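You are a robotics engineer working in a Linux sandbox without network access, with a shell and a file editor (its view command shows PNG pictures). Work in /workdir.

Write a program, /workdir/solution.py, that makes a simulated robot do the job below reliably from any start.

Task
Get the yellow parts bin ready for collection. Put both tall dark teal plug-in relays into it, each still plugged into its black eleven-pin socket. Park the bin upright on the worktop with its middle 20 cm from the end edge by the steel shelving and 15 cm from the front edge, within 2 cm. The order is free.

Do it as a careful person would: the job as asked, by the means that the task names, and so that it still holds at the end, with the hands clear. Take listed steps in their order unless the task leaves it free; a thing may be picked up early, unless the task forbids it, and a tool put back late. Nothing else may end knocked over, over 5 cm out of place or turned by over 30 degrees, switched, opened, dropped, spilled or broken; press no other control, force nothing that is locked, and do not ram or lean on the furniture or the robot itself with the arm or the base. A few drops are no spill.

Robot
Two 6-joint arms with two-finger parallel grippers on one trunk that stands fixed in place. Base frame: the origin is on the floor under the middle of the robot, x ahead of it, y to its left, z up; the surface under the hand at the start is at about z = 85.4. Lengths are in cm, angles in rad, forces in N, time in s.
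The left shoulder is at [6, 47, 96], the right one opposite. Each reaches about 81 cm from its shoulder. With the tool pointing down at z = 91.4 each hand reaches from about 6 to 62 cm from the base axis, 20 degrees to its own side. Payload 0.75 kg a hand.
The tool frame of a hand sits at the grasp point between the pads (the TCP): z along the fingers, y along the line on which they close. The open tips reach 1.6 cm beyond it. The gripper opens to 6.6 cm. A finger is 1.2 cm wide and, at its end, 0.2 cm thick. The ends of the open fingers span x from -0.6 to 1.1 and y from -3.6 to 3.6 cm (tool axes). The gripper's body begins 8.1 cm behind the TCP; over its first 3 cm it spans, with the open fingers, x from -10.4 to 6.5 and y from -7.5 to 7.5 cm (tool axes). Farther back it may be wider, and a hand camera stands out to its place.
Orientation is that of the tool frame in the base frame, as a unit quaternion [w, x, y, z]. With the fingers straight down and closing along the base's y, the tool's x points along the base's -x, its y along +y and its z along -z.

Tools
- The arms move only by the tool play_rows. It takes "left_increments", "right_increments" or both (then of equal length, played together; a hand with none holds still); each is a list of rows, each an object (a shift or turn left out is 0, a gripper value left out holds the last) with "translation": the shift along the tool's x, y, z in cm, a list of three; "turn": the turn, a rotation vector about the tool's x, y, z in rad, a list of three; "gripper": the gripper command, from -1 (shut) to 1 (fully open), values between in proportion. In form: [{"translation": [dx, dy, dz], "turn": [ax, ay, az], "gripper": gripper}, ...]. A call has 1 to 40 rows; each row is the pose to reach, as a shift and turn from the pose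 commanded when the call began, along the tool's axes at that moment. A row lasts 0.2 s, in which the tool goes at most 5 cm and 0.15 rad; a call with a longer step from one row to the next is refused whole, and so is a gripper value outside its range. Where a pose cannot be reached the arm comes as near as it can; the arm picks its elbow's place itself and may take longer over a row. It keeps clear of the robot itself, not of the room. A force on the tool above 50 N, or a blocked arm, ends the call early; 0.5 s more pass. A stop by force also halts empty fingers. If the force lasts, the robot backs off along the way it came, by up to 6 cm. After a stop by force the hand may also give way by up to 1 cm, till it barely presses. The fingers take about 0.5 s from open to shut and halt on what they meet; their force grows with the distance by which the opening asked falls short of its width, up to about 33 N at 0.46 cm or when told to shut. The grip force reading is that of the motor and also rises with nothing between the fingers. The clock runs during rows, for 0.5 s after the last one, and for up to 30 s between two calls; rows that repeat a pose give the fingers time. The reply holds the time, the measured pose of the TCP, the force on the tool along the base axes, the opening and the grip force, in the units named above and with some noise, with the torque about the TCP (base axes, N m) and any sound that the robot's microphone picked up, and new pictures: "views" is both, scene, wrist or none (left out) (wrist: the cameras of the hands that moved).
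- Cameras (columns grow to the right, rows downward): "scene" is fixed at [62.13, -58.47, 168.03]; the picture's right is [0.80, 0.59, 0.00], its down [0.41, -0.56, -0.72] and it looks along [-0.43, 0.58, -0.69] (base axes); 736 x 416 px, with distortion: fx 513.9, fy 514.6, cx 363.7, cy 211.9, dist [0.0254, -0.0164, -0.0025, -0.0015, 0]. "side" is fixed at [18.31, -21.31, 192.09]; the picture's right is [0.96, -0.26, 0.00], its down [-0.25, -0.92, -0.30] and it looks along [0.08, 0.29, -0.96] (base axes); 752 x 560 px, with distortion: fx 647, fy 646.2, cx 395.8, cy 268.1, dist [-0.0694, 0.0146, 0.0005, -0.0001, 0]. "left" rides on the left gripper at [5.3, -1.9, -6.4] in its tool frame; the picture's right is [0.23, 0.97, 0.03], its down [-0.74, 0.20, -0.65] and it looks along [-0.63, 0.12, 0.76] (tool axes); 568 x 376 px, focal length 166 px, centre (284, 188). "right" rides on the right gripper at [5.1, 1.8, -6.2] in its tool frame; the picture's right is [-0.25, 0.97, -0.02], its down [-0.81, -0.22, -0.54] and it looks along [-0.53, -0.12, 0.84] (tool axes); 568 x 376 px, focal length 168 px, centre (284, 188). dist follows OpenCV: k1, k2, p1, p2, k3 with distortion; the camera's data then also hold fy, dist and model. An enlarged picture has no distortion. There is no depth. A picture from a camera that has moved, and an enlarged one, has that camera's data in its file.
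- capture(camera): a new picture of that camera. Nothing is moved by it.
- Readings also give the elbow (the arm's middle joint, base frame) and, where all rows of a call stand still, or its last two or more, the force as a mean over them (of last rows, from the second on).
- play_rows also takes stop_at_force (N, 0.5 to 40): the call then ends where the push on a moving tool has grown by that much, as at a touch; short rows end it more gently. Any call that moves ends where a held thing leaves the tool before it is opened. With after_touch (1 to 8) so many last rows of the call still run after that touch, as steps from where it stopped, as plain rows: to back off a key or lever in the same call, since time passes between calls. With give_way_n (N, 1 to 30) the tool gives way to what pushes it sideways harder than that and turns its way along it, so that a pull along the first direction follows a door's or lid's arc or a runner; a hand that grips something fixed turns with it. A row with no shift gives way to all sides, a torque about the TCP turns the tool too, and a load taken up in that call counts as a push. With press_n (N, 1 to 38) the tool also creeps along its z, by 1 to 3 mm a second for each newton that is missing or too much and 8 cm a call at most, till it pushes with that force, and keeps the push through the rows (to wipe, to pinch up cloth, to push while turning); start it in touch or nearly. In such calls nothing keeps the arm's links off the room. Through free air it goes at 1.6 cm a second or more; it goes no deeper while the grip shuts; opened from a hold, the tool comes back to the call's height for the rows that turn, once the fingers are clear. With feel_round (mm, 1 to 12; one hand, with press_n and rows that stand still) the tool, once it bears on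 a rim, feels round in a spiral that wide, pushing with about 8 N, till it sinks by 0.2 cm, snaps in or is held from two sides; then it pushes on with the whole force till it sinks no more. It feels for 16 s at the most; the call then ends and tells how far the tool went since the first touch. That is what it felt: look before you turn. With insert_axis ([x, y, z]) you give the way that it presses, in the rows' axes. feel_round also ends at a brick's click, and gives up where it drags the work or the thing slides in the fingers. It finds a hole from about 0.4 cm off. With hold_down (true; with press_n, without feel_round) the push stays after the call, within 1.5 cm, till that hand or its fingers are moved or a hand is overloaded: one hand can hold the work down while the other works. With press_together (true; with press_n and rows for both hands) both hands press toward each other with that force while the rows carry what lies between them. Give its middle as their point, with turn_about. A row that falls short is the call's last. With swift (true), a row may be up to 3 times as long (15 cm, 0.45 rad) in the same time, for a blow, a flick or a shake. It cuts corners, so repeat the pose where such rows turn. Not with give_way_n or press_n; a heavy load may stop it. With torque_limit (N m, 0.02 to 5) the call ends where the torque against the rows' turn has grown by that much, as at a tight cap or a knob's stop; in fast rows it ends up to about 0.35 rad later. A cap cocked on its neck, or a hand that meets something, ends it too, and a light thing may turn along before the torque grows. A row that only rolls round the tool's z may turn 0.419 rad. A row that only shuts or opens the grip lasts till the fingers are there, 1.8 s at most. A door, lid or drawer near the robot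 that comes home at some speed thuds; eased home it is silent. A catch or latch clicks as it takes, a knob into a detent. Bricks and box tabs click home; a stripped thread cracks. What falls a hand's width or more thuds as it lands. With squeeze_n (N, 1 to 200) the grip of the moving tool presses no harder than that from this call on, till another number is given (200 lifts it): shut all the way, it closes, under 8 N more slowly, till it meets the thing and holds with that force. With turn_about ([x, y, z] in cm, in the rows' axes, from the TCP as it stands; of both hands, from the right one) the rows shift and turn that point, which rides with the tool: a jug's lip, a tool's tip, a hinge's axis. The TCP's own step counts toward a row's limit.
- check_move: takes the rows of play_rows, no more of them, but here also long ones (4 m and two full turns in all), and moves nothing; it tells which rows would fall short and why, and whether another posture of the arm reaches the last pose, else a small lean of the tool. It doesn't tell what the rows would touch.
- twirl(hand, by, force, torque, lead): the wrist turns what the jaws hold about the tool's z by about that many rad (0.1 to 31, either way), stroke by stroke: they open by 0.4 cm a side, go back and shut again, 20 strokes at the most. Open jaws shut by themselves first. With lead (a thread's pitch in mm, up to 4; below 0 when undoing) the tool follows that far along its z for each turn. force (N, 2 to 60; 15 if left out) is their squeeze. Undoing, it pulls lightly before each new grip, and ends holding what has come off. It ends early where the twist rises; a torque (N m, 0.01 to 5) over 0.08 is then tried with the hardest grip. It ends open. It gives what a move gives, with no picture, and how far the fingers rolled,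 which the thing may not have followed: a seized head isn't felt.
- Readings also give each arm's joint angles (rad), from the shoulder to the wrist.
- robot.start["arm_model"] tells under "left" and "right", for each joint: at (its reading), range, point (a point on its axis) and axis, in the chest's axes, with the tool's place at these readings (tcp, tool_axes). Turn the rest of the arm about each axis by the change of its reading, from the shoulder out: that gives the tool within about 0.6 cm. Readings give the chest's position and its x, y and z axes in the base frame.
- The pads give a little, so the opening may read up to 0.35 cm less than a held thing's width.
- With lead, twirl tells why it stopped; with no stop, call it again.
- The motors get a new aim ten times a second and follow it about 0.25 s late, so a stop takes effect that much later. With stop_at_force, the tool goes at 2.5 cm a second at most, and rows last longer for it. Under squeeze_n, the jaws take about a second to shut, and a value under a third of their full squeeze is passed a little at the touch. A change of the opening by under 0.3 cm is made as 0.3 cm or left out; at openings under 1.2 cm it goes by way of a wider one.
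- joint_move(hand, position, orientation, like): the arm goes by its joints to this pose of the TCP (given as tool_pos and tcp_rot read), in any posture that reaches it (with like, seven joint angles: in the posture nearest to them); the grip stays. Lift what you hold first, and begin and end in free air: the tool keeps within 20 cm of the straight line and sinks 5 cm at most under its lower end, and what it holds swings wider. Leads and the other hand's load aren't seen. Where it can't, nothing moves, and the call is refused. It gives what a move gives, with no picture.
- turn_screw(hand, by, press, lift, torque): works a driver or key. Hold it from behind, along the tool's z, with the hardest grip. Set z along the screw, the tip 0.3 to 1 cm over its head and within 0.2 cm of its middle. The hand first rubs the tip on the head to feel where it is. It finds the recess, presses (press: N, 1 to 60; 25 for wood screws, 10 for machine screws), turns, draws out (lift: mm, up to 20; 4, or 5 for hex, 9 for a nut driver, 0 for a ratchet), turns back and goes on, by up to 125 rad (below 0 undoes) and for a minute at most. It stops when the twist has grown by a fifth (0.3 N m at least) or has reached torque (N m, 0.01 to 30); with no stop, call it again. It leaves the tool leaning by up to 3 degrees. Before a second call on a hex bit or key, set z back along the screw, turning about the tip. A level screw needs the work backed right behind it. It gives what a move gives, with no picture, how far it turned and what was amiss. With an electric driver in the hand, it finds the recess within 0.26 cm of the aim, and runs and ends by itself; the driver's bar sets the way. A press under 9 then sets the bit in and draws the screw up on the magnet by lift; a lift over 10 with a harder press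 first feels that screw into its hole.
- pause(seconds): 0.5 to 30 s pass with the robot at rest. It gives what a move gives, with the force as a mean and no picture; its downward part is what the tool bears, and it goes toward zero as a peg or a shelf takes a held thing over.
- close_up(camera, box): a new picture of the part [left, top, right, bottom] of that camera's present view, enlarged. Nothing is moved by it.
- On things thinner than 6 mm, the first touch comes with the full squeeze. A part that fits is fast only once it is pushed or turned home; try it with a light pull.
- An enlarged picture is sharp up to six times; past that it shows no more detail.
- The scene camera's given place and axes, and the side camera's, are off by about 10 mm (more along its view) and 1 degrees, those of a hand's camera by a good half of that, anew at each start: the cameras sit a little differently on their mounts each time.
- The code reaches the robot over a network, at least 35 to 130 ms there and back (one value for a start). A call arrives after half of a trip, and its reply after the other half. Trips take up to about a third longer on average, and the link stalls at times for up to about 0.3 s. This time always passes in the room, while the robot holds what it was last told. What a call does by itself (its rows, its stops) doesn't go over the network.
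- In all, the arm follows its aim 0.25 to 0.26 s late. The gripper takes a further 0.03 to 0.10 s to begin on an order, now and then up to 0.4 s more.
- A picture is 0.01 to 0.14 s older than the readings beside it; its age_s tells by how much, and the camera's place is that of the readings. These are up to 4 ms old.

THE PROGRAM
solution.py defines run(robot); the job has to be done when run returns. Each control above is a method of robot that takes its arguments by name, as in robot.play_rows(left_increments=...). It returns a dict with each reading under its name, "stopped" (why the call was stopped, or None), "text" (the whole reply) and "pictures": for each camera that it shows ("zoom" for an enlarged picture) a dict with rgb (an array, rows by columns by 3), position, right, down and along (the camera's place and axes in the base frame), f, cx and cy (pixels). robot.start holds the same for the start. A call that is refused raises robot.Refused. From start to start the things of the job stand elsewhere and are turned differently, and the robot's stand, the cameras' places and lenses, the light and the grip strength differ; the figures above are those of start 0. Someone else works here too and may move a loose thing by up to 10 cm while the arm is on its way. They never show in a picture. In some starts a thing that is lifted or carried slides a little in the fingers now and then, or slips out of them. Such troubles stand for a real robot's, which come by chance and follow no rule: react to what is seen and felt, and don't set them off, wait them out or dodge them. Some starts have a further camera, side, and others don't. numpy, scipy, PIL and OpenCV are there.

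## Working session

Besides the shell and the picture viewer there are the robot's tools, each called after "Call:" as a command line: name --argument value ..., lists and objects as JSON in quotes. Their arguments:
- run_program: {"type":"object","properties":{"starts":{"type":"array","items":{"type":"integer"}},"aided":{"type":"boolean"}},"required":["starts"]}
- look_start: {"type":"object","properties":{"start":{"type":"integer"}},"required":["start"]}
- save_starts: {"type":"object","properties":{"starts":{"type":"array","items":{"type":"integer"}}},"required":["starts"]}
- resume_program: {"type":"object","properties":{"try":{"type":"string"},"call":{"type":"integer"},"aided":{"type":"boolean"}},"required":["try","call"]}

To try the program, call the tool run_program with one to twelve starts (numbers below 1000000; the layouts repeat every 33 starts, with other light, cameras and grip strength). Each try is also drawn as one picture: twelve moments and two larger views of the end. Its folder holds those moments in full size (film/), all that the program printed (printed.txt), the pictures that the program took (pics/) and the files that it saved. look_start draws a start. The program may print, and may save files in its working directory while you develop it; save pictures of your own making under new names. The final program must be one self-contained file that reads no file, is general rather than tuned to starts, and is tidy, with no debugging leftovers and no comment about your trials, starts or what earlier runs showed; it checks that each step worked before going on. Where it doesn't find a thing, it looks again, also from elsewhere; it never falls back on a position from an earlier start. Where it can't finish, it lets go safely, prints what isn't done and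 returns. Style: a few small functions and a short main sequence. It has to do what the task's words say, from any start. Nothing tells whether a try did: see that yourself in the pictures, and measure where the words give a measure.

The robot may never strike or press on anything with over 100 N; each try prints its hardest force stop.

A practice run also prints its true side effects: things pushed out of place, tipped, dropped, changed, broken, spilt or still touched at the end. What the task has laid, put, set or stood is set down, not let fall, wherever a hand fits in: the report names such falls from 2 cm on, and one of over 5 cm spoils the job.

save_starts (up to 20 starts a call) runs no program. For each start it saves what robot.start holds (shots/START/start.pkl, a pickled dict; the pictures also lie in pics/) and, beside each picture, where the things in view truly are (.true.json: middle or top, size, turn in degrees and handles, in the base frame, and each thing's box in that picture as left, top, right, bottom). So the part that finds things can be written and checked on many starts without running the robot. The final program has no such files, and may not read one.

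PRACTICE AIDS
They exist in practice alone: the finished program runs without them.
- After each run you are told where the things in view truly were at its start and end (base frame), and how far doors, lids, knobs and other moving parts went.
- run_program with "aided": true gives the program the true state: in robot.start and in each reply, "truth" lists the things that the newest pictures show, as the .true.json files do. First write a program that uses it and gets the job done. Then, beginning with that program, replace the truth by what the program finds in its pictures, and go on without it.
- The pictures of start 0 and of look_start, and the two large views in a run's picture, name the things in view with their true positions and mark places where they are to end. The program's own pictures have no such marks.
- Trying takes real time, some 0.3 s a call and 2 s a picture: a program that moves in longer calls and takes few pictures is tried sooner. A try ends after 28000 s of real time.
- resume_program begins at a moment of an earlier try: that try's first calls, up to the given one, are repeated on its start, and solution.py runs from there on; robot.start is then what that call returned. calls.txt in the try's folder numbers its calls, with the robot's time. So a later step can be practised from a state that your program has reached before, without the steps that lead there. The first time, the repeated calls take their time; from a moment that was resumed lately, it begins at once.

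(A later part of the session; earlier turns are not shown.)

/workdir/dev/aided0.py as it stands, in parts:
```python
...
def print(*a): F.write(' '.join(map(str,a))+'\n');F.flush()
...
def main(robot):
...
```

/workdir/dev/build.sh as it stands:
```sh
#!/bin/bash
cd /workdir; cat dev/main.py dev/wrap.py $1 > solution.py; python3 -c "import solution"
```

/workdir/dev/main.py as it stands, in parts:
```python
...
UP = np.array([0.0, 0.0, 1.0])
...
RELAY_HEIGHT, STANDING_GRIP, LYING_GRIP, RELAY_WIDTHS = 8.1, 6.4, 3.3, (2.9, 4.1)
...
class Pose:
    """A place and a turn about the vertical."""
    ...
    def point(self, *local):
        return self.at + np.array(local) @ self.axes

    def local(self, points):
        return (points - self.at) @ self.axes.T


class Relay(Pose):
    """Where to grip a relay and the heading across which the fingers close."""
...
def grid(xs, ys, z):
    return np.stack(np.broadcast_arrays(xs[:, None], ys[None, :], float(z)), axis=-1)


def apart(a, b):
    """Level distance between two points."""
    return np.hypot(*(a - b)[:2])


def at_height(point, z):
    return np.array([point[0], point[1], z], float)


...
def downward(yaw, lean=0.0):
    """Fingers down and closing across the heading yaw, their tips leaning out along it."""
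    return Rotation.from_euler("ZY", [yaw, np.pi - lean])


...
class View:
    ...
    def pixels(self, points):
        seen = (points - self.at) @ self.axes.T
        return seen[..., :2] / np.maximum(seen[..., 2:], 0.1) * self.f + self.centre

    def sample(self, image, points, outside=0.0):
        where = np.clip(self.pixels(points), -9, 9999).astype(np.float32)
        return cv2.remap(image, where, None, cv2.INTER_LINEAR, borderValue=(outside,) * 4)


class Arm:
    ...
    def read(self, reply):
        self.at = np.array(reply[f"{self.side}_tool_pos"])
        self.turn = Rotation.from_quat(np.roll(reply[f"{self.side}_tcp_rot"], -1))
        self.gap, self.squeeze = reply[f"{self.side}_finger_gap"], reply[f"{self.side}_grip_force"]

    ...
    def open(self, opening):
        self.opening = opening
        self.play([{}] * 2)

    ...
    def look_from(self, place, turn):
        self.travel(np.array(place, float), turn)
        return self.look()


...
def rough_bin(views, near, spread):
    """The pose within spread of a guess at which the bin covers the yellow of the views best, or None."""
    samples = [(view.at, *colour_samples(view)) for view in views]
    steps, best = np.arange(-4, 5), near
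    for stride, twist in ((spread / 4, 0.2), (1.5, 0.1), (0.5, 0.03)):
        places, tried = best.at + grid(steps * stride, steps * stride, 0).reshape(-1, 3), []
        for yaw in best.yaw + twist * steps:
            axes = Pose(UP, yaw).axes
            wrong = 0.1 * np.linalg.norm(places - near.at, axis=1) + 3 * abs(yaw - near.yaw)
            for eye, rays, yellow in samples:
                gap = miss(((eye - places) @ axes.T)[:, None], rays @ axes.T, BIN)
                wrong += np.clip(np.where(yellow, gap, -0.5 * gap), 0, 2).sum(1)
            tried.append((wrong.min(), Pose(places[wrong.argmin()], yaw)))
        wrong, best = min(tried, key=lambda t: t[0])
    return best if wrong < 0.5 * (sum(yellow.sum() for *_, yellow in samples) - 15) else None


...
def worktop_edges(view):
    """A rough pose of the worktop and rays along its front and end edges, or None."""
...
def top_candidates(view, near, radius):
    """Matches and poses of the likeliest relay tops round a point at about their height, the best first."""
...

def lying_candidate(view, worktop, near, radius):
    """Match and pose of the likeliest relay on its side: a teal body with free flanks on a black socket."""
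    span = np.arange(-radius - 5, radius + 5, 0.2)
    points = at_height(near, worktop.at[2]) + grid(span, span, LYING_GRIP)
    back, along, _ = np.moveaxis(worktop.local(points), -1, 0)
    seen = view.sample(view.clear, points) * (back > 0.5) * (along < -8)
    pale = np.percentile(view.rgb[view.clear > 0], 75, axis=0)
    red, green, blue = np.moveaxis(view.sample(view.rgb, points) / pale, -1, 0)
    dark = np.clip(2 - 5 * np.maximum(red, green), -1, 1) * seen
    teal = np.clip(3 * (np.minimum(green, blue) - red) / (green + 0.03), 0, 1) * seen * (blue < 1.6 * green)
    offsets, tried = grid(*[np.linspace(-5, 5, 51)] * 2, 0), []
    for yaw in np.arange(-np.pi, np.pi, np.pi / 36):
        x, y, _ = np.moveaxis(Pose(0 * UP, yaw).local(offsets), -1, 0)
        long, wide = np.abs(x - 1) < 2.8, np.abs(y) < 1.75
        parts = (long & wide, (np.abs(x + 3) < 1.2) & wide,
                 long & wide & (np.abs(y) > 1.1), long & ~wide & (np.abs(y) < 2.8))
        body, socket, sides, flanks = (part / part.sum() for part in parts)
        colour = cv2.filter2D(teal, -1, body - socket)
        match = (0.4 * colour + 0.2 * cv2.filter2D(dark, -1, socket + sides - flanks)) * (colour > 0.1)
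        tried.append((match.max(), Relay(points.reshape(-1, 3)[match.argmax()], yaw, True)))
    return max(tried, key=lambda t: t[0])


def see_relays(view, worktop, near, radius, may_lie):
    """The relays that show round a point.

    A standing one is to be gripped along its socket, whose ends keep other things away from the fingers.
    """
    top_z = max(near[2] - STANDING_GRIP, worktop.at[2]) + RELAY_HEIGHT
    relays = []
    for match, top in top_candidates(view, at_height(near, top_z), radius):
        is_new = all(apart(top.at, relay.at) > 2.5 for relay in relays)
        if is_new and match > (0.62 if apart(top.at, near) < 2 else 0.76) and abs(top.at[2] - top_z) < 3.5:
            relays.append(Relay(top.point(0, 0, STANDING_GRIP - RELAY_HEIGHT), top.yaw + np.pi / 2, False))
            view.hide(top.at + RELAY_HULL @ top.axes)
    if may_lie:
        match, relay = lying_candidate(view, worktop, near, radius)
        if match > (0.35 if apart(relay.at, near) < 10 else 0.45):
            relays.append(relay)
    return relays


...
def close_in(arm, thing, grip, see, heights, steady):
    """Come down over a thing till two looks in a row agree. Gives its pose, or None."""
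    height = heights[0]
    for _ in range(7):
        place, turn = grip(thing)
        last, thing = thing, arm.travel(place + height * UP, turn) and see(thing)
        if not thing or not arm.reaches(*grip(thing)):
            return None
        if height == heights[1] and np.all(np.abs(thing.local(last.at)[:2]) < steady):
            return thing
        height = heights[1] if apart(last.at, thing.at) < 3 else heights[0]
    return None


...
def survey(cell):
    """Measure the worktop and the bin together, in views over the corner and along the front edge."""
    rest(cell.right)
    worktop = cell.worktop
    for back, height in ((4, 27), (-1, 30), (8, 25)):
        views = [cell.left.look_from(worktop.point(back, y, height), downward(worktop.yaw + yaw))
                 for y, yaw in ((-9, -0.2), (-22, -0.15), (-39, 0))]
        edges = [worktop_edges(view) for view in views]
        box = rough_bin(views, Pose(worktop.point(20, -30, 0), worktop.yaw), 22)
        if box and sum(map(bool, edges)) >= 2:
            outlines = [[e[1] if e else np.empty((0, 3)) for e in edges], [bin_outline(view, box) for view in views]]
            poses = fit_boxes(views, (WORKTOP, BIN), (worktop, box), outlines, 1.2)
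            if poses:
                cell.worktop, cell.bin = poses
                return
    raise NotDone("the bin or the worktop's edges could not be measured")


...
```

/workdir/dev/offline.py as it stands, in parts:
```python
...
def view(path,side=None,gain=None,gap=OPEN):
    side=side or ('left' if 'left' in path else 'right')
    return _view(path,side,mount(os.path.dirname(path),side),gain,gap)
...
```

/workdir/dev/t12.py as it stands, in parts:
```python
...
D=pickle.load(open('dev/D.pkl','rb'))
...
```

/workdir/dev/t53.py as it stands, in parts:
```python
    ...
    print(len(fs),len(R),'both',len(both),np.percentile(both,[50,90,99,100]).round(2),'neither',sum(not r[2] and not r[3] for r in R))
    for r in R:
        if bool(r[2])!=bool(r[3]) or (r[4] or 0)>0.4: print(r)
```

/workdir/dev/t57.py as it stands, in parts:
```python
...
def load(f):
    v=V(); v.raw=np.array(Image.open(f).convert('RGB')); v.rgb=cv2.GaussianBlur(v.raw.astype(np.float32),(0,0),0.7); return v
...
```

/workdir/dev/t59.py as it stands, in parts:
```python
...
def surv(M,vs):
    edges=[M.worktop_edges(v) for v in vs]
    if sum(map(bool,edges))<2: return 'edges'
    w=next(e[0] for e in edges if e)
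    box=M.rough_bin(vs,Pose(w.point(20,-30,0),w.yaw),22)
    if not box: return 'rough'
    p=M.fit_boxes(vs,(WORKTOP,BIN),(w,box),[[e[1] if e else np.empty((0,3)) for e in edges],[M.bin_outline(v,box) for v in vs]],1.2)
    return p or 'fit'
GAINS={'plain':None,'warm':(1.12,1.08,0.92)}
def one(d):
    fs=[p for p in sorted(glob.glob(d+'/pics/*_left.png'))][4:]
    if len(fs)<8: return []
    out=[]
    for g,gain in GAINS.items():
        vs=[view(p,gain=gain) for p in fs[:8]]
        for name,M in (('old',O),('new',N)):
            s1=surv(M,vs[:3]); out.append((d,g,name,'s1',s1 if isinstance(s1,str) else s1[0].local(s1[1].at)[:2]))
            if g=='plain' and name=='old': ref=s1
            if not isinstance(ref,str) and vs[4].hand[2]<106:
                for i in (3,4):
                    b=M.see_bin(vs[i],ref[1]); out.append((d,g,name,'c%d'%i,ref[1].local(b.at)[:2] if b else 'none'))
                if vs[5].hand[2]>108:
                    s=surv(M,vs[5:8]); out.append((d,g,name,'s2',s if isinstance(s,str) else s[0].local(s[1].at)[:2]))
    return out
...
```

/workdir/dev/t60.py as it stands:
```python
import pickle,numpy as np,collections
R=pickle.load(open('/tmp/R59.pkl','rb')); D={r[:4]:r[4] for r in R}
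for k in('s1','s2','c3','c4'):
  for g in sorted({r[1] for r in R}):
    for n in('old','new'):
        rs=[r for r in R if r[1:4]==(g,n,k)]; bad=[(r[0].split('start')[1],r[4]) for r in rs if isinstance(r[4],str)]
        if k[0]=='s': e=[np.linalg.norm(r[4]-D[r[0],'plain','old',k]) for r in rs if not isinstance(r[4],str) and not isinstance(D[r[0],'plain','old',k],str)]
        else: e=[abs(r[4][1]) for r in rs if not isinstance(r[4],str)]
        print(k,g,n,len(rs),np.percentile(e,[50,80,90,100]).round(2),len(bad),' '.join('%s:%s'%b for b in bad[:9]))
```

View /tmp/a.png

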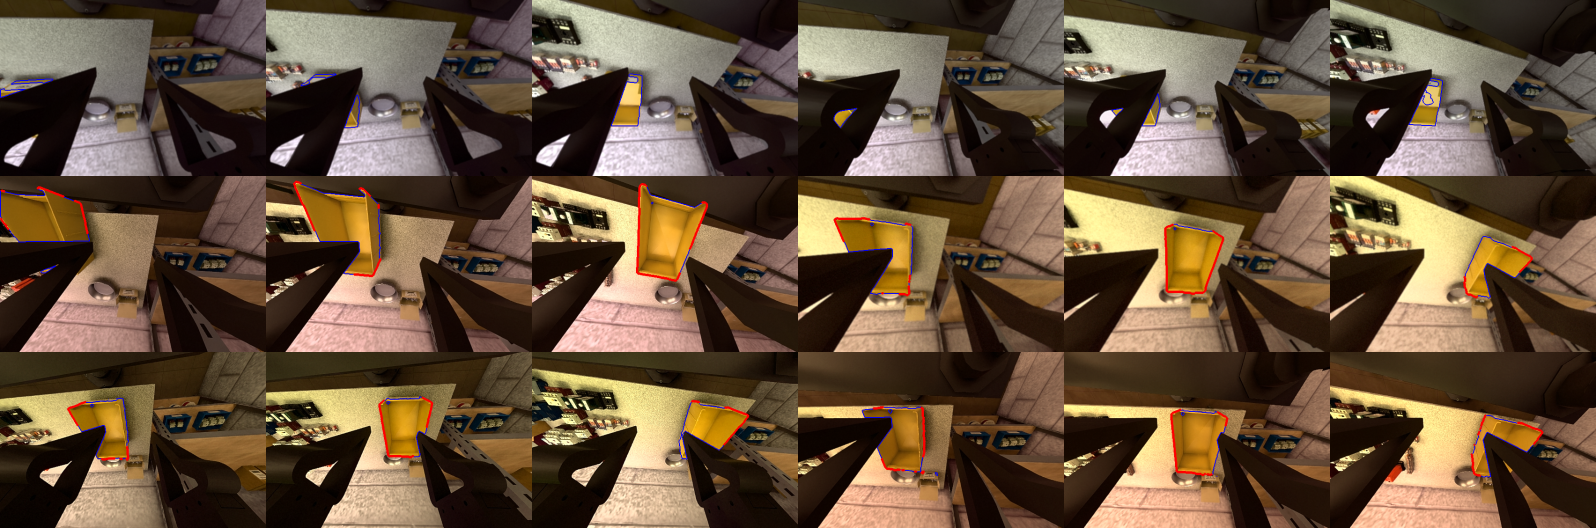

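```bash
cd /workdir && python3 - <<'E'
s=open('dev/main.py').read()
old='''    for back, height in ((4, 27), (-1, 30), (8, 25)):
        views = [cell.left.look_from(worktop.point(back, y, height), downward(worktop.yaw + yaw))
                 for y, yaw in ((-9, -0.2), (-22, -0.15), (-39, 0))]
'''
new='''    for back, height, last_yaw in ((4, 27, 0), (8, 25, -0.3), (-1, 30, -0.15), (6, 29, 0.2)):
        views = [cell.left.look_from(worktop.point(back, y, height), downward(worktop.yaw + yaw))
                 for y, yaw in ((-9, -0.2), (-22, -0.15), (-39, last_yaw))]
'''
assert old in s
s=s.replace(old,new)
open('dev/main.py','w').write(s)
t=open('dev/t59.py').read()
t=t.replace("'warm':(1.12,1.08,0.92)}","'warm':(1.12,1.08,0.92),'cold':(1.05,1.12,1.25)}")
t=t.replace("for name,M in (('old',O),('new',N)):","for name,M in (('old',O),('new',N))[g=='warm':]:")
open('dev/t59.py','w').write(t)
t=open('dev/t60.py').read().replace("        if k[0]=='s'","        if not rs: continue\n        if k[0]=='s'")
t+='''for r in R:
    o=D.get((r[0],'plain','old',r[3]))
    if r[2]=='new' and r[3][0]=='s' and not isinstance(r[4],str) and not isinstance(o,str) and np.linalg.norm(r[4]-o)>0.6: print(r[:4],r[4].round(1),o.round(1))
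'''
open('dev/t60.py','w').write(t)
E
time OMP_NUM_THREADS=1 timeout 570 python3 dev/t59.py; python3 dev/t60.py
```

```text
s1 cold old 70 [0.12 0.18 0.28 1.63] 2 19804:rough 19813:rough
s1 cold new 70 [0.13 0.18 0.28 1.77] 4 334:rough 343:rough 19804:rough 19813:rough
s1 plain old 70 [0. 0. 0. 0.] 1 19804:rough
s1 plain new 70 [0.05 0.13 0.23 1.08] 4 343:rough 19804:rough 19813:rough 19817:fit
s1 warm new 70 [0.08 0.15 0.2  0.89] 4 343:rough 19804:rough 19813:rough 19817:fit
s2 cold old 65 [0.1  0.15 0.17 0.28] 5 341:edges 361:edges 1577:edges 9913:edges 16500:edges
s2 cold new 65 [0.11 0.18 0.21 2.77] 5 341:edges 361:edges 1577:edges 9913:edges 16500:edges
s2 plain old 65 [0. 0. 0. 0.] 6 341:edges 361:edges 1577:edges 9913:edges 16500:edges 19817:rough
s2 plain new 65 [0.03 0.08 0.12 2.89] 5 341:edges 361:edges 1577:edges 9913:edges 16500:edges
s2 warm new 65 [0.08 0.15 0.22 2.8 ] 5 341:edges 361:edges 1577:edges 9913:edges 16500:edges
c3 cold old 67 [0.35 0.64 0.86 1.52] 0 
c3 cold new 67 [0.35 0.67 0.86 1.52] 1 16505:none
c3 plain old 67 [0.38 0.7  0.87 1.57] 0 
c3 plain new 67 [0.34 0.68 0.87 1.57] 0 
c3 warm new 67 [0.38 0.78 0.95 1.6 ] 0 
c4 cold old 67 [0.3  0.54 1.4  8.23] 1 9903:none
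c4 cold new 67 [0.31 0.54 1.4  8.23] 1 9903:none
c4 plain old 67 [0.3  0.57 1.32 8.21] 1 9903:none
c4 plain new 67 [0.31 0.58 1.32 8.22] 1 9903:none
c4 warm new 67 [0.31 0.6  1.28 8.21] 1 9903:none
('runs/020_start9903', 'cold', 'new', 's2') [ 19.9 -44.2] [ 19.7 -43.5]
('runs/023_start13212', 'plain', 'new', 's2') [ 15.6 -38.3] [ 16.4 -41.1]
('runs/023_start13212', 'warm', 'new', 's2') [ 15.6 -38.4] [ 16.4 -41.1]
('runs/023_start13212', 'cold', 'new', 's2') [ 15.7 -38.5] [ 16.4 -41.1]
('runs/024_start16505', 'plain', 'new', 's1') [ 28.  -45.9] [ 29.1 -46.2]
('runs/024_start16505', 'warm', 'new', 's1') [ 28.2 -45.9] [ 29.1 -46.2]
('runs/024_start16505', 'cold', 'new', 's1') [ 27.3 -45.9] [ 29.1 -46.2]
('runs/026_start19807', 'plain', 'new', 's2') [ 11.2 -32.4] [ 11.8 -34.3]
('runs/026_start19807', 'warm', 'new', 's2') [ 11.2 -32.4] [ 11.8 -34.3]
('runs/026_start19807', 'cold', 'new', 's2') [ 11.2 -32.5] [ 11.8 -34.3]
real	5m25.547s
user	10m24.694s
sys	0m8.684s
```

```bash
cd /workdir && sed 's/^    return best if wrong < 0.5/    print("   wrong", round(wrong,1), "n", [int(y.sum()) for *_, y in samples], best.at.round(1), round(best.yaw,2))\n&/' dev/main.py > /tmp/dbg.py && cat > dev/t62.py <<'E'
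import sys; sys.path.insert(0,'dev'); sys.path.insert(0,'/tmp')
from t59 import *
import dbg
for a in sys.argv[1:]:
    n,k,g=a.split(':'); d=sorted(glob.glob(f'runs/0*_start{n}'))[0]; fs=sorted(glob.glob(d+'/pics/*_left.png'))[4:]
    vs=[view(p,gain=GAINS[g]) for p in (fs[:3] if k=='s1' else fs[5:8])]; print(a,[v.hand.round().tolist() for v in vs]); r=surv(dbg,vs)
E
python3 dev/t62.py 343:s1:plain 19813:s1:plain 19804:s1:plain 334:s1:cold 19817:s1:plain 13212:s2:plain 19807:s2:plain 16505:s1:plain
```

```text
343:s1:plain [[25.0, 29.0, 112.0], [25.0, 17.0, 112.0], [24.0, 4.0, 112.0]]
   wrong 1.9 n [0, 2, 16] [53.3 -5.  85.2] 0.05
19813:s1:plain [[25.0, 30.0, 111.0], [25.0, 17.0, 112.0], [24.0, 4.0, 111.0]]
   wrong 1.7 n [0, 1, 15] [52.  -3.9 85.2] 0.06
19804:s1:plain [[26.0, 36.0, 113.0], [26.0, 23.0, 113.0], [26.0, 6.0, 113.0]]
   wrong 2.0 n [2, 0, 12] [53.5 -0.9 85.2] -0.01
334:s1:cold [[27.0, 36.0, 111.0], [26.0, 24.0, 112.0], [26.0, 7.0, 112.0]]
   wrong 3.4 n [9, 1, 9] [53.  -0.9 85.2] -0.01
19817:s1:plain [[26.0, 35.0, 113.0], [27.0, 22.0, 113.0], [28.0, 5.0, 113.0]]
   wrong 11.3 n [75, 90, 98] [31.5  7.7 85.2] 0.1
13212:s2:plain [[40.0, 11.0, 109.0], [41.0, 10.0, 101.0], [26.0, 33.0, 112.0]]
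   wrong 185.6 n [162, 317, 59] [42.1  3.1 85.2] 0.05
19807:s2:plain [[34.0, 16.0, 109.0], [34.0, 16.0, 101.0], [24.0, 34.0, 111.0]]
   wrong 149.1 n [153, 262, 58] [38.2  9.6 85.2] 0.17
16505:s1:plain [[33.0, 37.0, 113.0], [32.0, 25.0, 113.0], [31.0, 7.0, 113.0]]
   wrong 2.0 n [0, 5, 19] [56.4 -1.6 85.2] -0.1
```

```bash
cd /workdir && sed -i 's/for \*_, yellow in samples) - 15)/for *_, yellow in samples) - 8)/' dev/main.py && cat > dev/t63.py <<'E'
import sys,pickle; sys.path.insert(0,'dev')
from offline import *
import main_v12 as O
from multiprocessing import Pool
def side_of(p):
    j=json.load(open(p[:-3]+'json')); d=os.path.dirname(p)
    fs={s:json.load(open(f'{d}/000_{s}.json')) for s in('left','right')}
    return min(fs,key=lambda s:abs(j['f']/2-fs[s]['f'])+20*abs(j['right'][2]-fs[s]['right'][2])) if 'camera' not in j else j['camera']
def worktop(d):
    fs=sorted(glob.glob(d+'/pics/*_left.png'))[3:6]
    return next(e[0] for e in (worktop_edges(view(p)) for p in fs) if e)
def one(d):
    out=[]
    try: W=worktop(d)
    except StopIteration: return []
    for p in sorted(glob.glob(d+'/pics/*_zoom.png')):
        s=side_of(p); v=view(p,s); m,r=O.lying_candidate(v,W,v.hand,15)
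        if m>0.3:
            t=max([m2 for m2,top in O.top_candidates(v,at_height(r.at,93.3),7) if apart(top.at,r.at)<6],default=0)
            out.append((p,s,m,t,r.at,r.yaw,v.hand,W.at,W.yaw))
    return out
if __name__=='__main__':
    cv2.setNumThreads(1)
    ds=[d for d in sorted(glob.glob('runs/0[012]*')) if d>'runs/010' and d[5:8] not in('021','022') and os.path.exists(d+'/calls.txt') and len(open(d+'/calls.txt').readlines())>195]
    with Pool(2) as P: R=sum(P.map(one,ds,1),[])
    pickle.dump(R,open('/tmp/R63.pkl','wb'))
    import collections; print(len(ds),len(R),collections.Counter(r[0].split('/')[1] for r in R if r[3]<0.62))
E
python3 -c "
import json;print(json.load(open('/workdir/runs/026_start19812/pics/259_zoom.json')))"; time OMP_NUM_THREADS=1 timeout 570 python3 dev/t63.py
```

```text
{'position': [34.99, -34.38, 101.34], 'right': [-0.4503, 0.8924, -0.0297], 'down': [0.6552, 0.3527, 0.668], 'along': [0.6065, 0.2813, -0.7436], 'f': 357.9, 'cx': 264.0, 'cy': 332.0, 'age_s': 0.12}
36 592 Counter({'020_start9900': 41, '026_start19812': 34, '011_start21': 30, '023_start13206': 13, '012_start21': 11, '013_start57': 9, '013_start53': 8, '024_start16511': 7, '018_start339': 6, '023_start13216': 6, '013_start50': 5, '014_start106': 4, '019_start7262': 4, '026_start19808': 4, '014_start107': 3, '019_start1011': 2, '020_start9928': 2, '023_start13227': 2, '026_start19815': 2, '011_start28': 1, '013_start58': 1, '015_start210': 1, '020_start9907': 1, '020_start9932': 1, '023_start13204': 1, '023_start13212': 1})
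real	5m19.368s
user	9m12.603s
sys	0m48.020s
```

```bash
cd /workdir && cat > dev/t64.py <<'E'
import sys,pickle; sys.path.insert(0,'dev')
from offline import *
R=[r for r in pickle.load(open('/tmp/R63.pkl','rb')) if r[3]<0.62]
def crop(v,r,label,size=132,others=()):
    im=v.raw.copy()
    for rr,c in ((r,(255,0,255)),*((o,(255,255,0)) for o in others)):
        q=v.pixels(np.array([rr.point(x,y,0) for x,y in((-1.8,-1.75),(3.8,-1.75),(3.8,1.75),(-1.8,1.75))]))
        cv2.polylines(im,[q.astype(np.int32)],False,c,2)
    c=v.pixels(r.at); k=size/(14*v.f/np.linalg.norm(r.at-v.at))
    im=cv2.warpAffine(cv2.GaussianBlur(im,(0,0),0.35/k),np.array([[k,0,size/2-k*c[0]],[0,k,size/2-k*c[1]]]),(size,size))
    cv2.putText(im,label,(1,10),0,0.36,(255,0,0)); return im
def sheet(ims,cols=12):
    ims=ims+[ims[0]*0]*(-len(ims)%cols); Image.fromarray(np.vstack([np.hstack(ims[i:i+cols]) for i in range(0,len(ims),cols)])).save('/tmp/a.png')
if __name__=='__main__':
    S=[]
    for r in R:
        if not any(os.path.dirname(s[0])==os.path.dirname(r[0]) and np.linalg.norm(s[6]-r[6])<1.5 and abs(s[5]-r[5])<0.3 for s in S): S.append(r)
    pickle.dump(S,open('/tmp/S.pkl','wb')); print(len(S))
    sheet([crop(view(r[0],r[1]),Pose(r[4],r[5]),'%d %.2f'%(i,r[2]),114) for i,r in enumerate(S)],14)
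E
python3 dev/t64.py
```

```text
126
```

View /tmp/a.png

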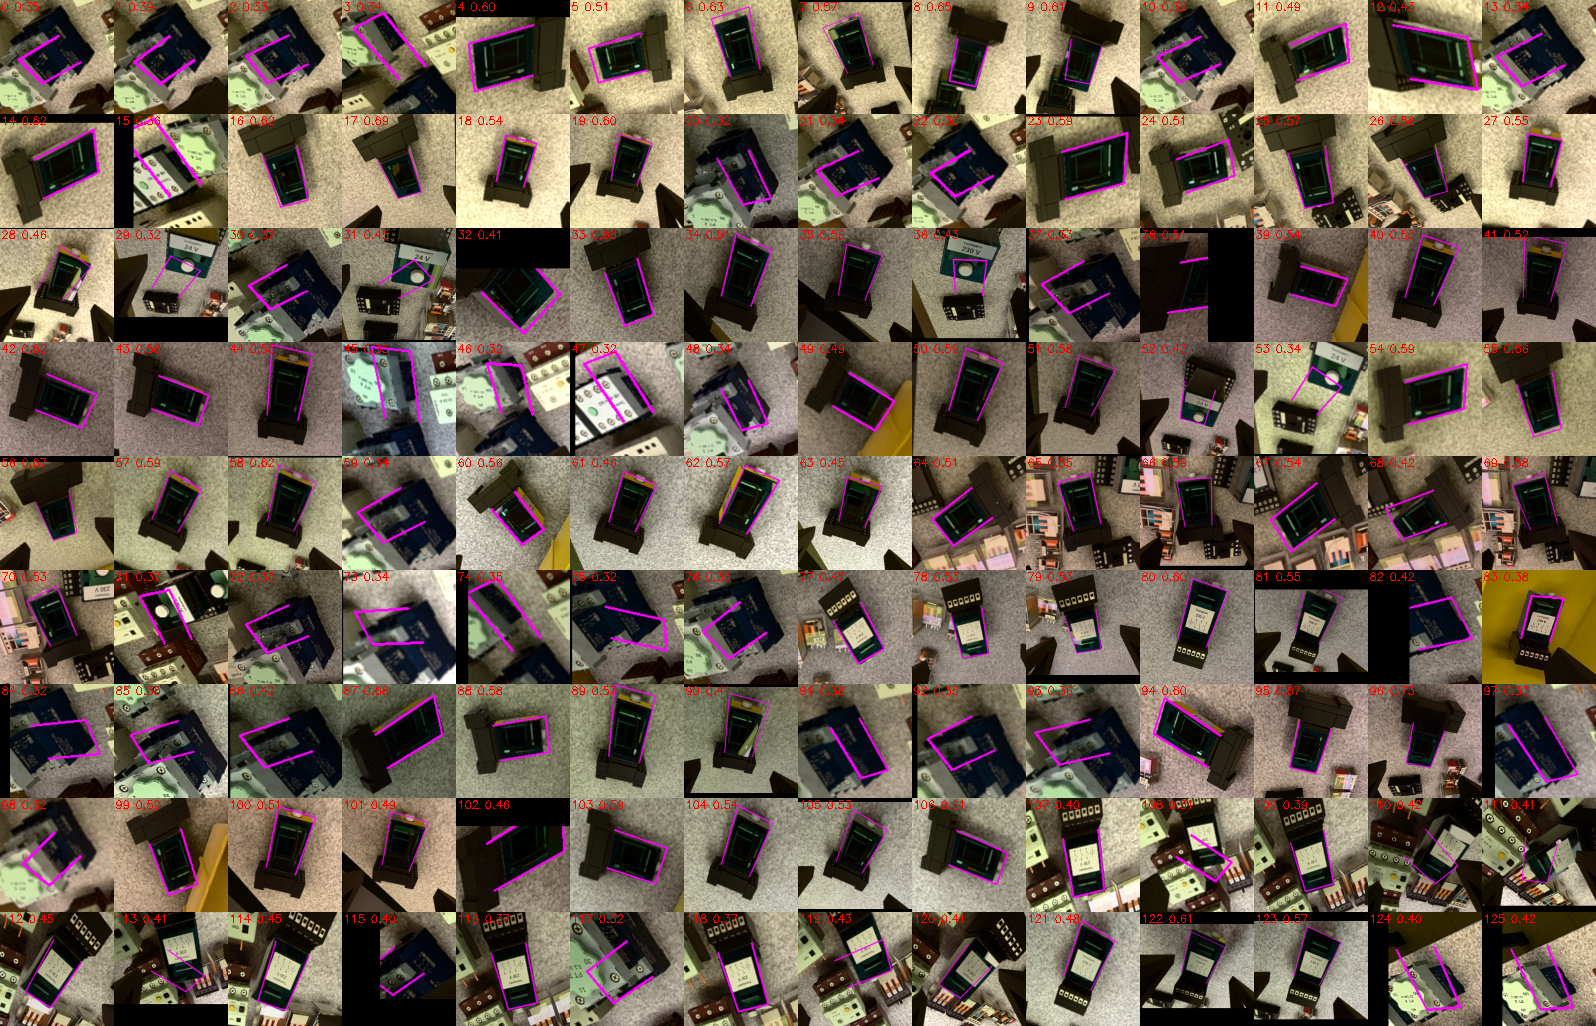

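```bash
cd /workdir && cat > dev/t65.py <<'E'
import sys,pickle; sys.path.insert(0,'dev')
from t64 import *
S=pickle.load(open('/tmp/S.pkl','rb')); ims=[]
for i,z in ((78,4.2),(79,4.2),(80,4.2),(81,4.2),(122,4.2),(109,5.1),(112,5.1),(116,5.1)):
    r=S[i]; v=view(r[0],r[1]); P=Pose(r[4],r[5]); c=v.at+(P.at-v.at)*(r[7][2]+z-v.at[2])/(P.at[2]-v.at[2])
    im=v.sample(v.rgb,c+grid(np.arange(-7,6,.05),np.arange(-4,4,.05),0)@P.axes).astype(np.uint8)
    im[::20,::2]=(255,0,0); im[140]=(0,0,255); im[::2,::20]=(255,0,0); ims.append(im)
sheet(ims,8)
E
python3 dev/t65.py
```

```text
(no output)
```

View /tmp/a.png

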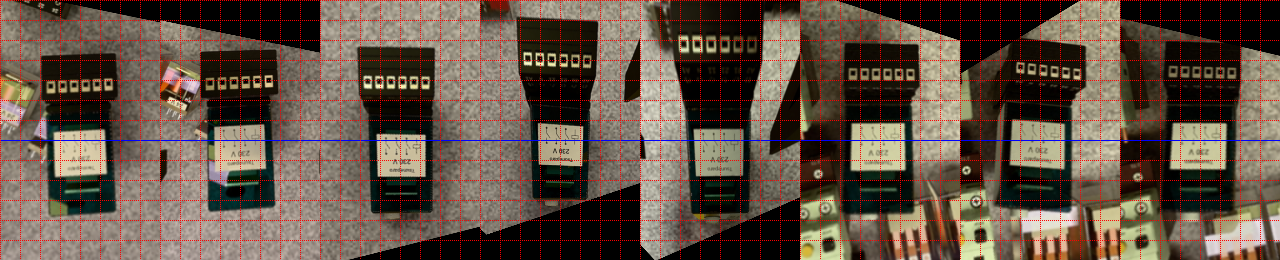

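```bash
cd /workdir && python3 - <<'E'
s=open('dev/main.py').read()
old=s[s.index('def lying_candidate'):s.index('def see_relays')]
new='''def relay_colours(view, worktop, points):
    """How teal (0 to 1) and how dark (-1 to 1) points look; 0 where they are hidden or off the worktop."""
    back, along, _ = np.moveaxis(worktop.local(points), -1, 0)
    seen = view.sample(view.clear, points) * (back > 0.5) * (along < -8)
    pale = np.percentile(view.rgb[view.clear > 0], 75, axis=0)
    red, green, blue = np.moveaxis(view.sample(view.rgb, points) / pale, -1, 0)
    teal = np.clip(3 * (np.minimum(green, blue) - red) / (green + 0.03), 0, 1) * (blue < 1.6 * green)
    return teal * seen, np.clip(2 - 5 * np.maximum(red, green), -1, 1) * seen


def lying_match(teal, dark, yaw):
    """How well a teal body, plain or with a white label, shows at each point with free flanks on a black socket."""
    def mean(image, part):
        return cv2.filter2D(image, -1, part / part.sum())

    x, y, _ = np.moveaxis(Pose(0 * UP, yaw).local(grid(*[np.linspace(-5, 5, 51)] * 2, 0)), -1, 0)
    long, wide = np.abs(x - 1) < 2.8, np.abs(y) < 1.75
    body, socket, label = long & wide, (np.abs(x + 3) < 1.2) & wide, (np.abs(x - 0.45) < 1.15) & (np.abs(y) < 1.25)
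    sides, flanks = body & (np.abs(y) > 1.25), long & ~wide & (np.abs(y) < 2.8)
    labelled = mean(teal, body & ~label) * mean(np.clip(-dark, 0, 1), label)
    colour = np.maximum(mean(teal, body), labelled) - mean(teal, socket)
    return (0.4 * colour + 0.2 * (mean(dark, socket) + mean(dark, sides) - mean(dark, flanks))) * (colour > 0.1)


def lying_candidate(view, worktop, near, radius):
    """Match and pose of the likeliest fallen relay. On its socket's end or on other things it lies higher."""
    span, tried = np.arange(-radius - 5, radius + 5, 0.2), []
    for raised in (0, 0.9, 1.8):
        points = at_height(near, worktop.at[2]) + grid(span, span, LYING_GRIP + raised)
        teal, dark = relay_colours(view, worktop, points)
        for yaw in np.arange(-np.pi, np.pi, np.pi / 36):
            match = lying_match(teal, dark, yaw) - 0.02 * raised
            tried.append((match.max(), Relay(points.reshape(-1, 3)[match.argmax()] - 0.5 * raised * UP, yaw, True)))
    return max(tried, key=lambda t: t[0])


'''
open('dev/main.py','w').write(s.replace(old,new))
E
cat > dev/t66.py <<'E'
import sys,pickle,time; sys.path.insert(0,'dev')
from t64 import *
from multiprocessing import Pool
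S=pickle.load(open('/tmp/S.pkl','rb'))
NEG=[0,1,2,3,10,13,15,20,21,22,30,37,45,46,47,48,59,72,73,74,75,76,82,84,85,86,91,92,93,97,98,115,117,124,125]
STAND=[29,31,36,52,53,71]; PART=[32,38,102,12]; LAB=[77,78,79,80,81,83,121,122,123]; RAISED=[107,108,109,110,111,112,113,114,116,118,119,120]
PLAIN=[i for i in range(len(S)) if i not in NEG+STAND+PART+LAB+RAISED]
def one(i):
    r=S[i]; v=view(r[0],r[1]); W=Pose(r[7],r[8]); m,P=lying_candidate(v,W,r[4],2.5); return m,P.at[2]-W.at[2],crop(v,P,'%d %.2f %.1f'%(i,m,P.at[2]-W.at[2]),114),apart(P.at,r[4]),abs(P.yaw-r[5])
if __name__=='__main__':
    cv2.setNumThreads(1)
    with Pool(2) as P: O=P.map(one,range(len(S)))
    for n,I in (('neg',NEG),('stand',STAND),('part',PART),('plain',PLAIN),('label',LAB),('raised',RAISED)):
        print(n,len(I),'old',np.percentile([S[i][2] for i in I],[0,10,50,90,100]).round(2),'new',np.percentile([O[i][0] for i in I],[0,10,50,90,100]).round(2),'z',np.unique(np.round([O[i][1] for i in I],1),return_counts=True)[1])
    odd=sorted(PLAIN,key=lambda i:-O[i][3]-3*O[i][4])[:7]
    sheet([O[i][2] for i in RAISED+LAB+odd+sorted(PLAIN,key=lambda i:O[i][0])[:6]+sorted(NEG,key=lambda i:-O[i][0])[:8]],14)
    r=S[0]; v=view(r[0],r[1]); t=time.time(); lying_candidate(v,Pose(r[7],r[8]),r[4],20); print('time',time.time()-t)
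E
OMP_NUM_THREADS=1 python3 dev/t66.py
```

```text
neg 35 old [0.3  0.32 0.34 0.4  0.42] new [0.19 0.31 0.35 0.41 0.43] z [33  2]
stand 6 old [0.32 0.33 0.4  0.44 0.45] new [0.32 0.33 0.41 0.45 0.45] z [6]
part 4 old [0.41 0.41 0.45 0.49 0.51] new [0.36 0.37 0.43 0.5  0.51] z [4]
plain 60 old [0.41 0.49 0.57 0.65 0.73] new [0.41 0.49 0.57 0.64 0.71] z [59  1]
label 9 old [0.38 0.46 0.53 0.6  0.61] new [0.44 0.52 0.62 0.7  0.76] z [9]
raised 12 old [0.31 0.37 0.41 0.45 0.45] new [0.3  0.4  0.47 0.58 0.63] z [4 3 5]
time 9.00606918334961
```

View /tmp/a.png

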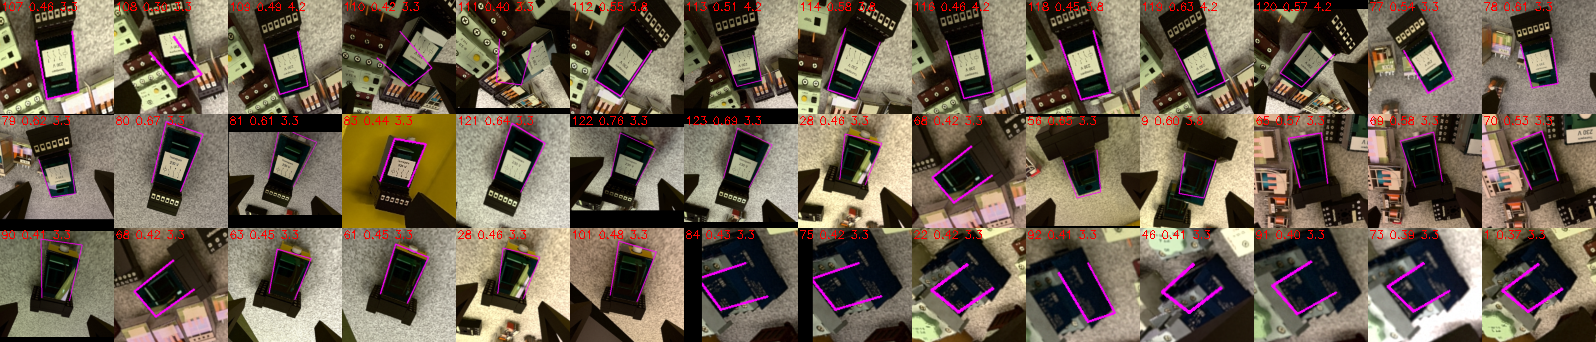

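```bash
cd /workdir && cat > dev/t67.py <<'E'
import sys,pickle,time; sys.path.insert(0,'dev')
from t66 import *
for n,I in (('neg',NEG),('plain',PLAIN),('label',LAB),('raised',RAISED)):
    q=[]
    for i in I:
        r=S[i]; v=view(r[0],r[1]); P=Pose(r[4],r[5]); pts=P.at+grid(np.arange(-1.8,3.8,.1),np.arange(-1.7,1.8,.1),0)@P.axes
        pale=np.percentile(v.rgb[v.clear>0],75,axis=0); red,green,blue=np.moveaxis(v.sample(v.rgb,pts)/pale,-1,0)
        t=np.clip(3*(np.minimum(green,blue)-red)/(green+0.03),0,1)>0.5
        q.append([*np.percentile((blue/green)[t],[15,50,85]),np.median(green[t])])
    print(n,*[np.percentile(np.array(q)[:,k],[0,10,50,90,100]).round(2) for k in range(4)])
E
python3 dev/t67.py 2>&1 | grep -v -i warn
```

```text
  q.append([*np.percentile((blue/green)[t],[15,50,85]),np.median(green[t])])
neg [0.87 1.21 1.57 1.84 2.15] [1.05 1.59 2.12 2.49 3.03] [1.33 1.84 2.43 3.26 4.56] [0.04 0.04 0.07 0.1  0.13]
plain [0.52 0.56 0.66 0.79 0.86] [0.67 0.79 0.87 0.97 1.15] [0.79 0.93 1.06 1.2  1.35] [0.06 0.07 0.1  0.16 0.19]
label [0.65 0.67 0.74 0.81 0.82] [0.92 0.92 0.96 1.01 1.04] [1.01 1.02 1.05 1.1  1.12] [0.05 0.06 0.09 0.22 0.23]
raised [0.69 0.69 0.74 0.77 0.85] [0.82 0.84 0.93 0.99 1.  ] [0.94 0.98 1.06 1.13 1.23] [0.08 0.1  0.12 0.13 0.14]
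```

```bash
cd /workdir && python3 - <<'E'
s=open('dev/main.py').read()
old=s[s.index('def lying_match'):s.index('def lying_candidate')]
new='''def lying_match(teal, dark, yaw):
    """How well a teal body, plain or with a white label, shows at each point with free flanks on a black socket."""
    x, y, _ = np.moveaxis(Pose(0 * UP, yaw).local(grid(*[np.linspace(-5, 5, 51)] * 2, 0)), -1, 0)
    long, wide, label = np.abs(x - 1) < 2.8, np.abs(y) < 1.75, (np.abs(x - 0.45) < 1.15) & (np.abs(y) < 1.25)
    parts = (long & wide, long & wide & ~label, label, (np.abs(x + 3) < 1.2) & wide,
             long & wide & (np.abs(y) > 1.25), long & ~wide & (np.abs(y) < 2.8))
    body, rim, label, socket, sides, flanks = (part / part.sum() for part in parts)
    labelled = cv2.filter2D(teal, -1, rim - socket) * cv2.filter2D(np.minimum(1 - dark, 1), -1, label)
    colour = np.maximum(cv2.filter2D(teal, -1, body - socket), labelled)
    return (0.4 * colour + 0.2 * cv2.filter2D(dark, -1, socket + sides - flanks)) * (colour > 0.1)


'''
s=s.replace(old,new)
s=s.replace('''    teal = np.clip(3 * (np.minimum(green, blue) - red) / (green + 0.03), 0, 1) * (blue < 1.6 * green)
''','''    teal = np.clip(3 * (np.minimum(green, blue) - red) / (green + 0.03), 0, 1) * (blue < 1.4 * green)
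''')
open('dev/main.py','w').write(s)
t=open('dev/t66.py').read().replace("r[4],2.5)","r[4],5 if i in RAISED else 2.5)")
open('dev/t66.py','w').write(t)
E
OMP_NUM_THREADS=1 python3 dev/t66.py
```

```text
neg 35 old [0.3  0.32 0.34 0.4  0.42] new [0.1  0.25 0.33 0.37 0.41] z [28  4  3]
stand 6 old [0.32 0.33 0.4  0.44 0.45] new [0.32 0.33 0.41 0.46 0.46] z [6]
part 4 old [0.41 0.41 0.45 0.49 0.51] new [0.36 0.37 0.43 0.5  0.51] z [4]
plain 60 old [0.41 0.49 0.57 0.65 0.73] new [0.41 0.49 0.57 0.64 0.7 ] z [59  1]
label 9 old [0.38 0.46 0.53 0.6  0.61] new [0.44 0.52 0.62 0.7  0.76] z [9]
raised 12 old [0.31 0.37 0.41 0.45 0.45] new [0.31 0.4  0.49 0.56 0.57] z [3 5 4]
time 5.472120761871338
```

View /tmp/a.png

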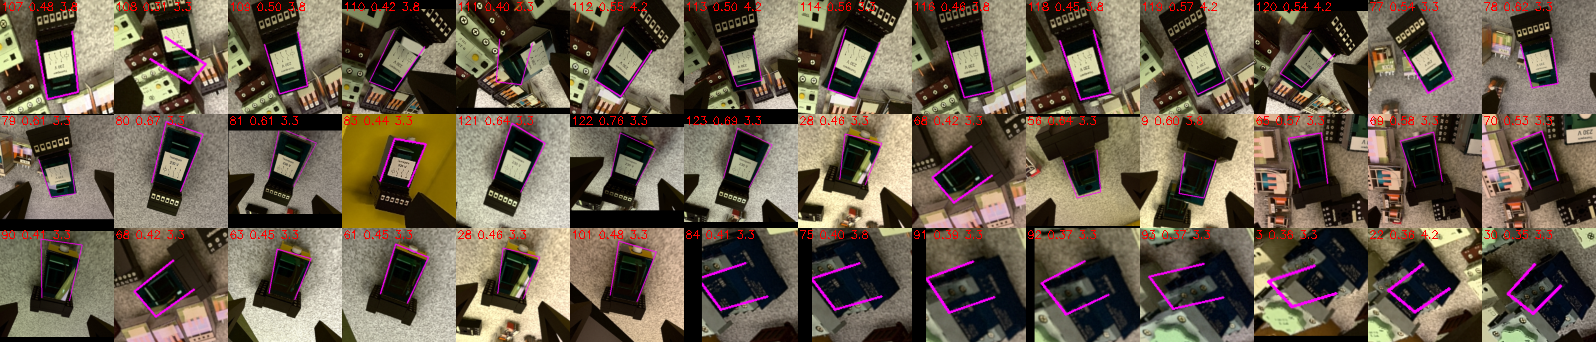

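```bash
cd /workdir && python3 - <<'E'
s=open('dev/main.py').read()
s=s.replace("if match > (0.35 if apart(relay.at, near) < 10 else 0.45):","if match > (0.42 if apart(relay.at, near) < 10 else 0.46):")
old='''        if height == heights[1] and np.all(np.abs(thing.local(last.at)[:2]) < steady):
            return thing
'''
new='''        agree = np.all(np.abs(thing.local(last.at)[:2]) < steady) and abs(np.sin(thing.yaw - last.yaw)) < 0.2
        if agree and height == heights[1]:
            return thing
'''
assert old in s
open('dev/main.py','w').write(s.replace(old,new))
E
cat dev/mkresume.py; echo -----; cat dev/x_resume2.py; awk '/close_up|capture/{n++; print n, $0}' runs/026_start19812/calls.txt | sed -n 55,62p; ls runs/026_start19812/pics/*.png | grep -v /000_ | sed -n 55,62p
```

```text
# usage: mkresume.py logged_try  -> dev/x_resume2.py (state after the bin was parked)
import sys,pickle,re,numpy as np
d='runs/'+sys.argv[1]; S=pickle.load(open(d+'/log.pkl','rb'))[0][2]; out=open(d+'/out.txt').read()
def plain(x):
    if isinstance(x,dict): return {k:plain(v) for k,v in x.items() if k not in('rgb','truth','text')}
    if isinstance(x,np.ndarray): return x.tolist()
    if isinstance(x,(list,tuple)): return [plain(v) for v in x]
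    return x.item() if isinstance(x,np.generic) else x
sh={s:[float(t) for t in v.split()] for s,v in re.findall(r'camera_shift \((\w+).*-> \[(.*)\]',out)}
l=[l for l in out[:out.index('find_relay')].split('\n') if 'survey' in l][-1]
P=[[float(t) for t in m.split()] for m in re.findall(r'<([^>]*?)d>',l)]
open('dev/x_resume2.py','w').write(f'''
def _run(robot):
    robot.start = {plain(S)!r}
    for p in robot.start["pictures"].values(): p["rgb"] = np.zeros({S['pictures']['left']['rgb'].shape}, np.uint8)
    cell = Cell(robot)
    now = robot.pause(seconds=0.5)
    for a in (cell.left, cell.right):
        a.read(now); a.aim, a.aim_turn = a.at, a.turn; a.camera_shift = np.array({sh!r}[a.side])
    cell.worktop, cell.bin = [Pose(p[:3], np.radians(p[3])) for p in {P!r}]
    cell.let_go_at = [cell.right.at]
    for _ in range(4):
        if hand_over(cell, find_relay(cell)): break
''')
-----

def _run(robot):
    robot.start = {'stopped': None, 'time_s': 0.0, 'left_tool_pos': [30.75, 17.61, 116.52], 'left_tcp_rot': [-0.004, 0.001, 1.0, 0.004], 'left_contact_force': [0.8, 0.1, 0.7], 'left_torque': [-0.03, 0.01, -0.02], 'left_finger_gap': 6.6, 'left_grip_force': 0.0, 'left_joint angles': [0.869, 0.18, 0.0, 0.979, 0.002, 1.997, 0.869], 'left_elbow': [13.19, 38.4, 124.51], 'right_tool_pos': [26.6, -11.57, 116.54], 'right_tcp_rot': [-0.004, -0.001, 1.0, -0.005], 'right_contact_force': [-0.9, 0.5, -0.1], 'right_torque': [0.0, 0.02, -0.02], 'right_finger_gap': 6.6, 'right_grip_force': 0.0, 'right_joint angles': [1.044, 0.297, 0.0, 0.803, 0.002, 2.054, 1.042], 'right_elbow': [13.31, -34.49, 122.9], 'chest position': [0.01, -0.0, 96.0], 'chest axes': [[1.0, 0.0, 0.0], [0.0, 1.0, 0.0], [0.0, 0.0, 1.0]], 'pictures': {'scene': {'position': [26.75, -59.13, 156.14], 'right': [0.9979, 0.0641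, 0.0], 'down': [0.0425, -0.6609, -0.7493], 'along': [-0.048, 0.7477, -0.6623], 'f': 445.0, 'cx': 366.9, 'cy': 219.1, 'fy': 445.4, 'dist': [0.0309, -0.0175, -0.0009, 0.0001, 0.0], 'model': 'radial', 'age_s': 0.035}, 'right': {'position': [21.35, -10.06, 122.94], 'right': [0.222, 0.9745, 0.0342], 'down': [0.7995, -0.2021, 0.5656], 'along': [0.558, -0.0982, -0.8239], 'f': 193.1, 'cx': 284.0, 'cy': 188.0, 'age_s': 0.021}, 'left': {'position': [25.57, 16.6, 122.98], 'right': [-0.3538, 0.9353, -0.0142], 'down': [0.7265, 0.2843, 0.6256], 'along': [0.5891, 0.211, -0.78], 'f': 170.5, 'cx': 284.0, 'cy': 188.0, 'age_s': 0.042}, 'side': {'position': [24.0, -38.45, 214.13], 'right': [0.9991, -0.0431, 0.0], 'down': [-0.0401, -0.9309, -0.363], 'along': [0.0156, 0.3627, -0.9318], 'f': 717.7, 'cx': 383.0, 'cy': 278.3, 'fy': 717.4, 'dist': [-0.0616, 0.0096, 0.0011, -0.0001, 0.0], 'model': 'radial', 'age_s': 0.039}}, 'arm_model': {'left': {'at': [0.86987, 0.1789, 0.0, 0.97878, 0.00209, 1.99701, 0.86865], 'range': [[-3.05433, 3.05433], [-1.81514, 1.22173], [0.0, 0.0], [0.03491, 3.10669], [-3.05433, 3.05433], [-1.8326, 2.19911], [-3.05433, 3.05433]], 'point': [[6.0, 47.0, -4.8], [6.0, 47.0, 0.0], [6.0, 47.0, 0.0], [13.22, 38.44, 28.46], [25.04, 24.44, 36.49], [30.94, 17.44, 40.5], [30.84, 17.53, 30.03]], 'axis': [[0.0, 0.0, -1.0], [0.7642, 0.6449, 0.0], [0.0, 0.0, 0.0], [0.7642, 0.6449, 0.0], [-0.5907, 0.7, -0.4014], [0.7648, 0.6443, -0.002], [0.01, -0.0088, 0.9999]], 'slides': [False, False, False, False, False, False, False], 'tcp': [30.75, 17.62, 20.53], 'tool_axes': [[-1.0, 0.0013, 0.0092], [0.0014, 1.0, 0.0088], [-0.0092, 0.0088, -0.9999]]}, 'right': {'at': [1.04336, 0.29758, 0.0, 0.80372, 0.00262, 2.05373, 1.04196], 'range': [[-3.05433, 3.05433], [-1.81514, 1.22173], [0.0, 0.0], [0.03491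, 3.10669], [-3.05433, 3.05433], [-1.8326, 2.19911], [-3.05433, 3.05433]], 'point': [[6.0, -47.0, -4.81], [6.0, -47.0, 0.0], [6.0, -47.0, 0.0], [13.29, -34.48, 26.94], [22.27, -19.07, 35.99], [26.76, -11.36, 40.51], [26.67, -11.47, 30.04]], 'axis': [[0.0, 0.0, 1.0], [-0.8641, 0.5033, 0.0], [0.0, 0.0, 0.0], [-0.8641, 0.5033, 0.0], [0.4488, 0.7706, 0.4525], [-0.8647, 0.5023, 0.0023], [-0.0087, -0.0104, -0.9999]], 'slides': [False, False, False, False, False, False, False], 'tcp': [26.59, -11.57, 20.54], 'tool_axes': [[-1.0, -0.0018, 0.0079], [-0.0019, 0.9999, -0.0104], [-0.0079, -0.0104, -0.9999]]}}}
    for p in robot.start["pictures"].values(): p["rgb"] = np.zeros((376, 568, 3), np.uint8)
    cell = Cell(robot)
    now = robot.pause(seconds=0.5)
    for a in (cell.left, cell.right):
        a.read(now); a.aim, a.aim_turn = a.at, a.turn; a.camera_shift = np.array({'left': [0.06, 0.1, -0.02], 'right': [0.52, 0.14, -0.22]}[a.side])
    cell.worktop, cell.bin = [Pose(p[:3], np.radians(p[3])) for p in [[21.4, 48.2, 85.1, 4.0], [37.7, 29.3, 85.1, 4.0]]]
    cell.let_go_at = [cell.right.at]
    for _ in range(4):
        if hand_over(cell, find_relay(cell)): break
55 218 338.4 s close_up
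56 221 342.9 s close_up
57 223 346.8 s close_up
58 225 349.8 s close_up
59 231 357.9 s close_up
60 233 361.8 s close_up
61 236 366.7 s close_up
62 238 369.9 s close_up
runs/026_start19812/pics/253_zoom.png
runs/026_start19812/pics/257_zoom.png
runs/026_start19812/pics/259_zoom.png
runs/026_start19812/pics/261_zoom.png
runs/026_start19812/pics/267_zoom.png
runs/026_start19812/pics/270_zoom.png
runs/026_start19812/pics/273_zoom.png
runs/026_start19812/pics/275_zoom.png
```

Call:
save_starts --starts '[19812]'

```text
shots/19812: start.pkl, pics/000_scene.true.json, pics/000_right.true.json, pics/000_left.true.json, pics/000_side.true.json
```

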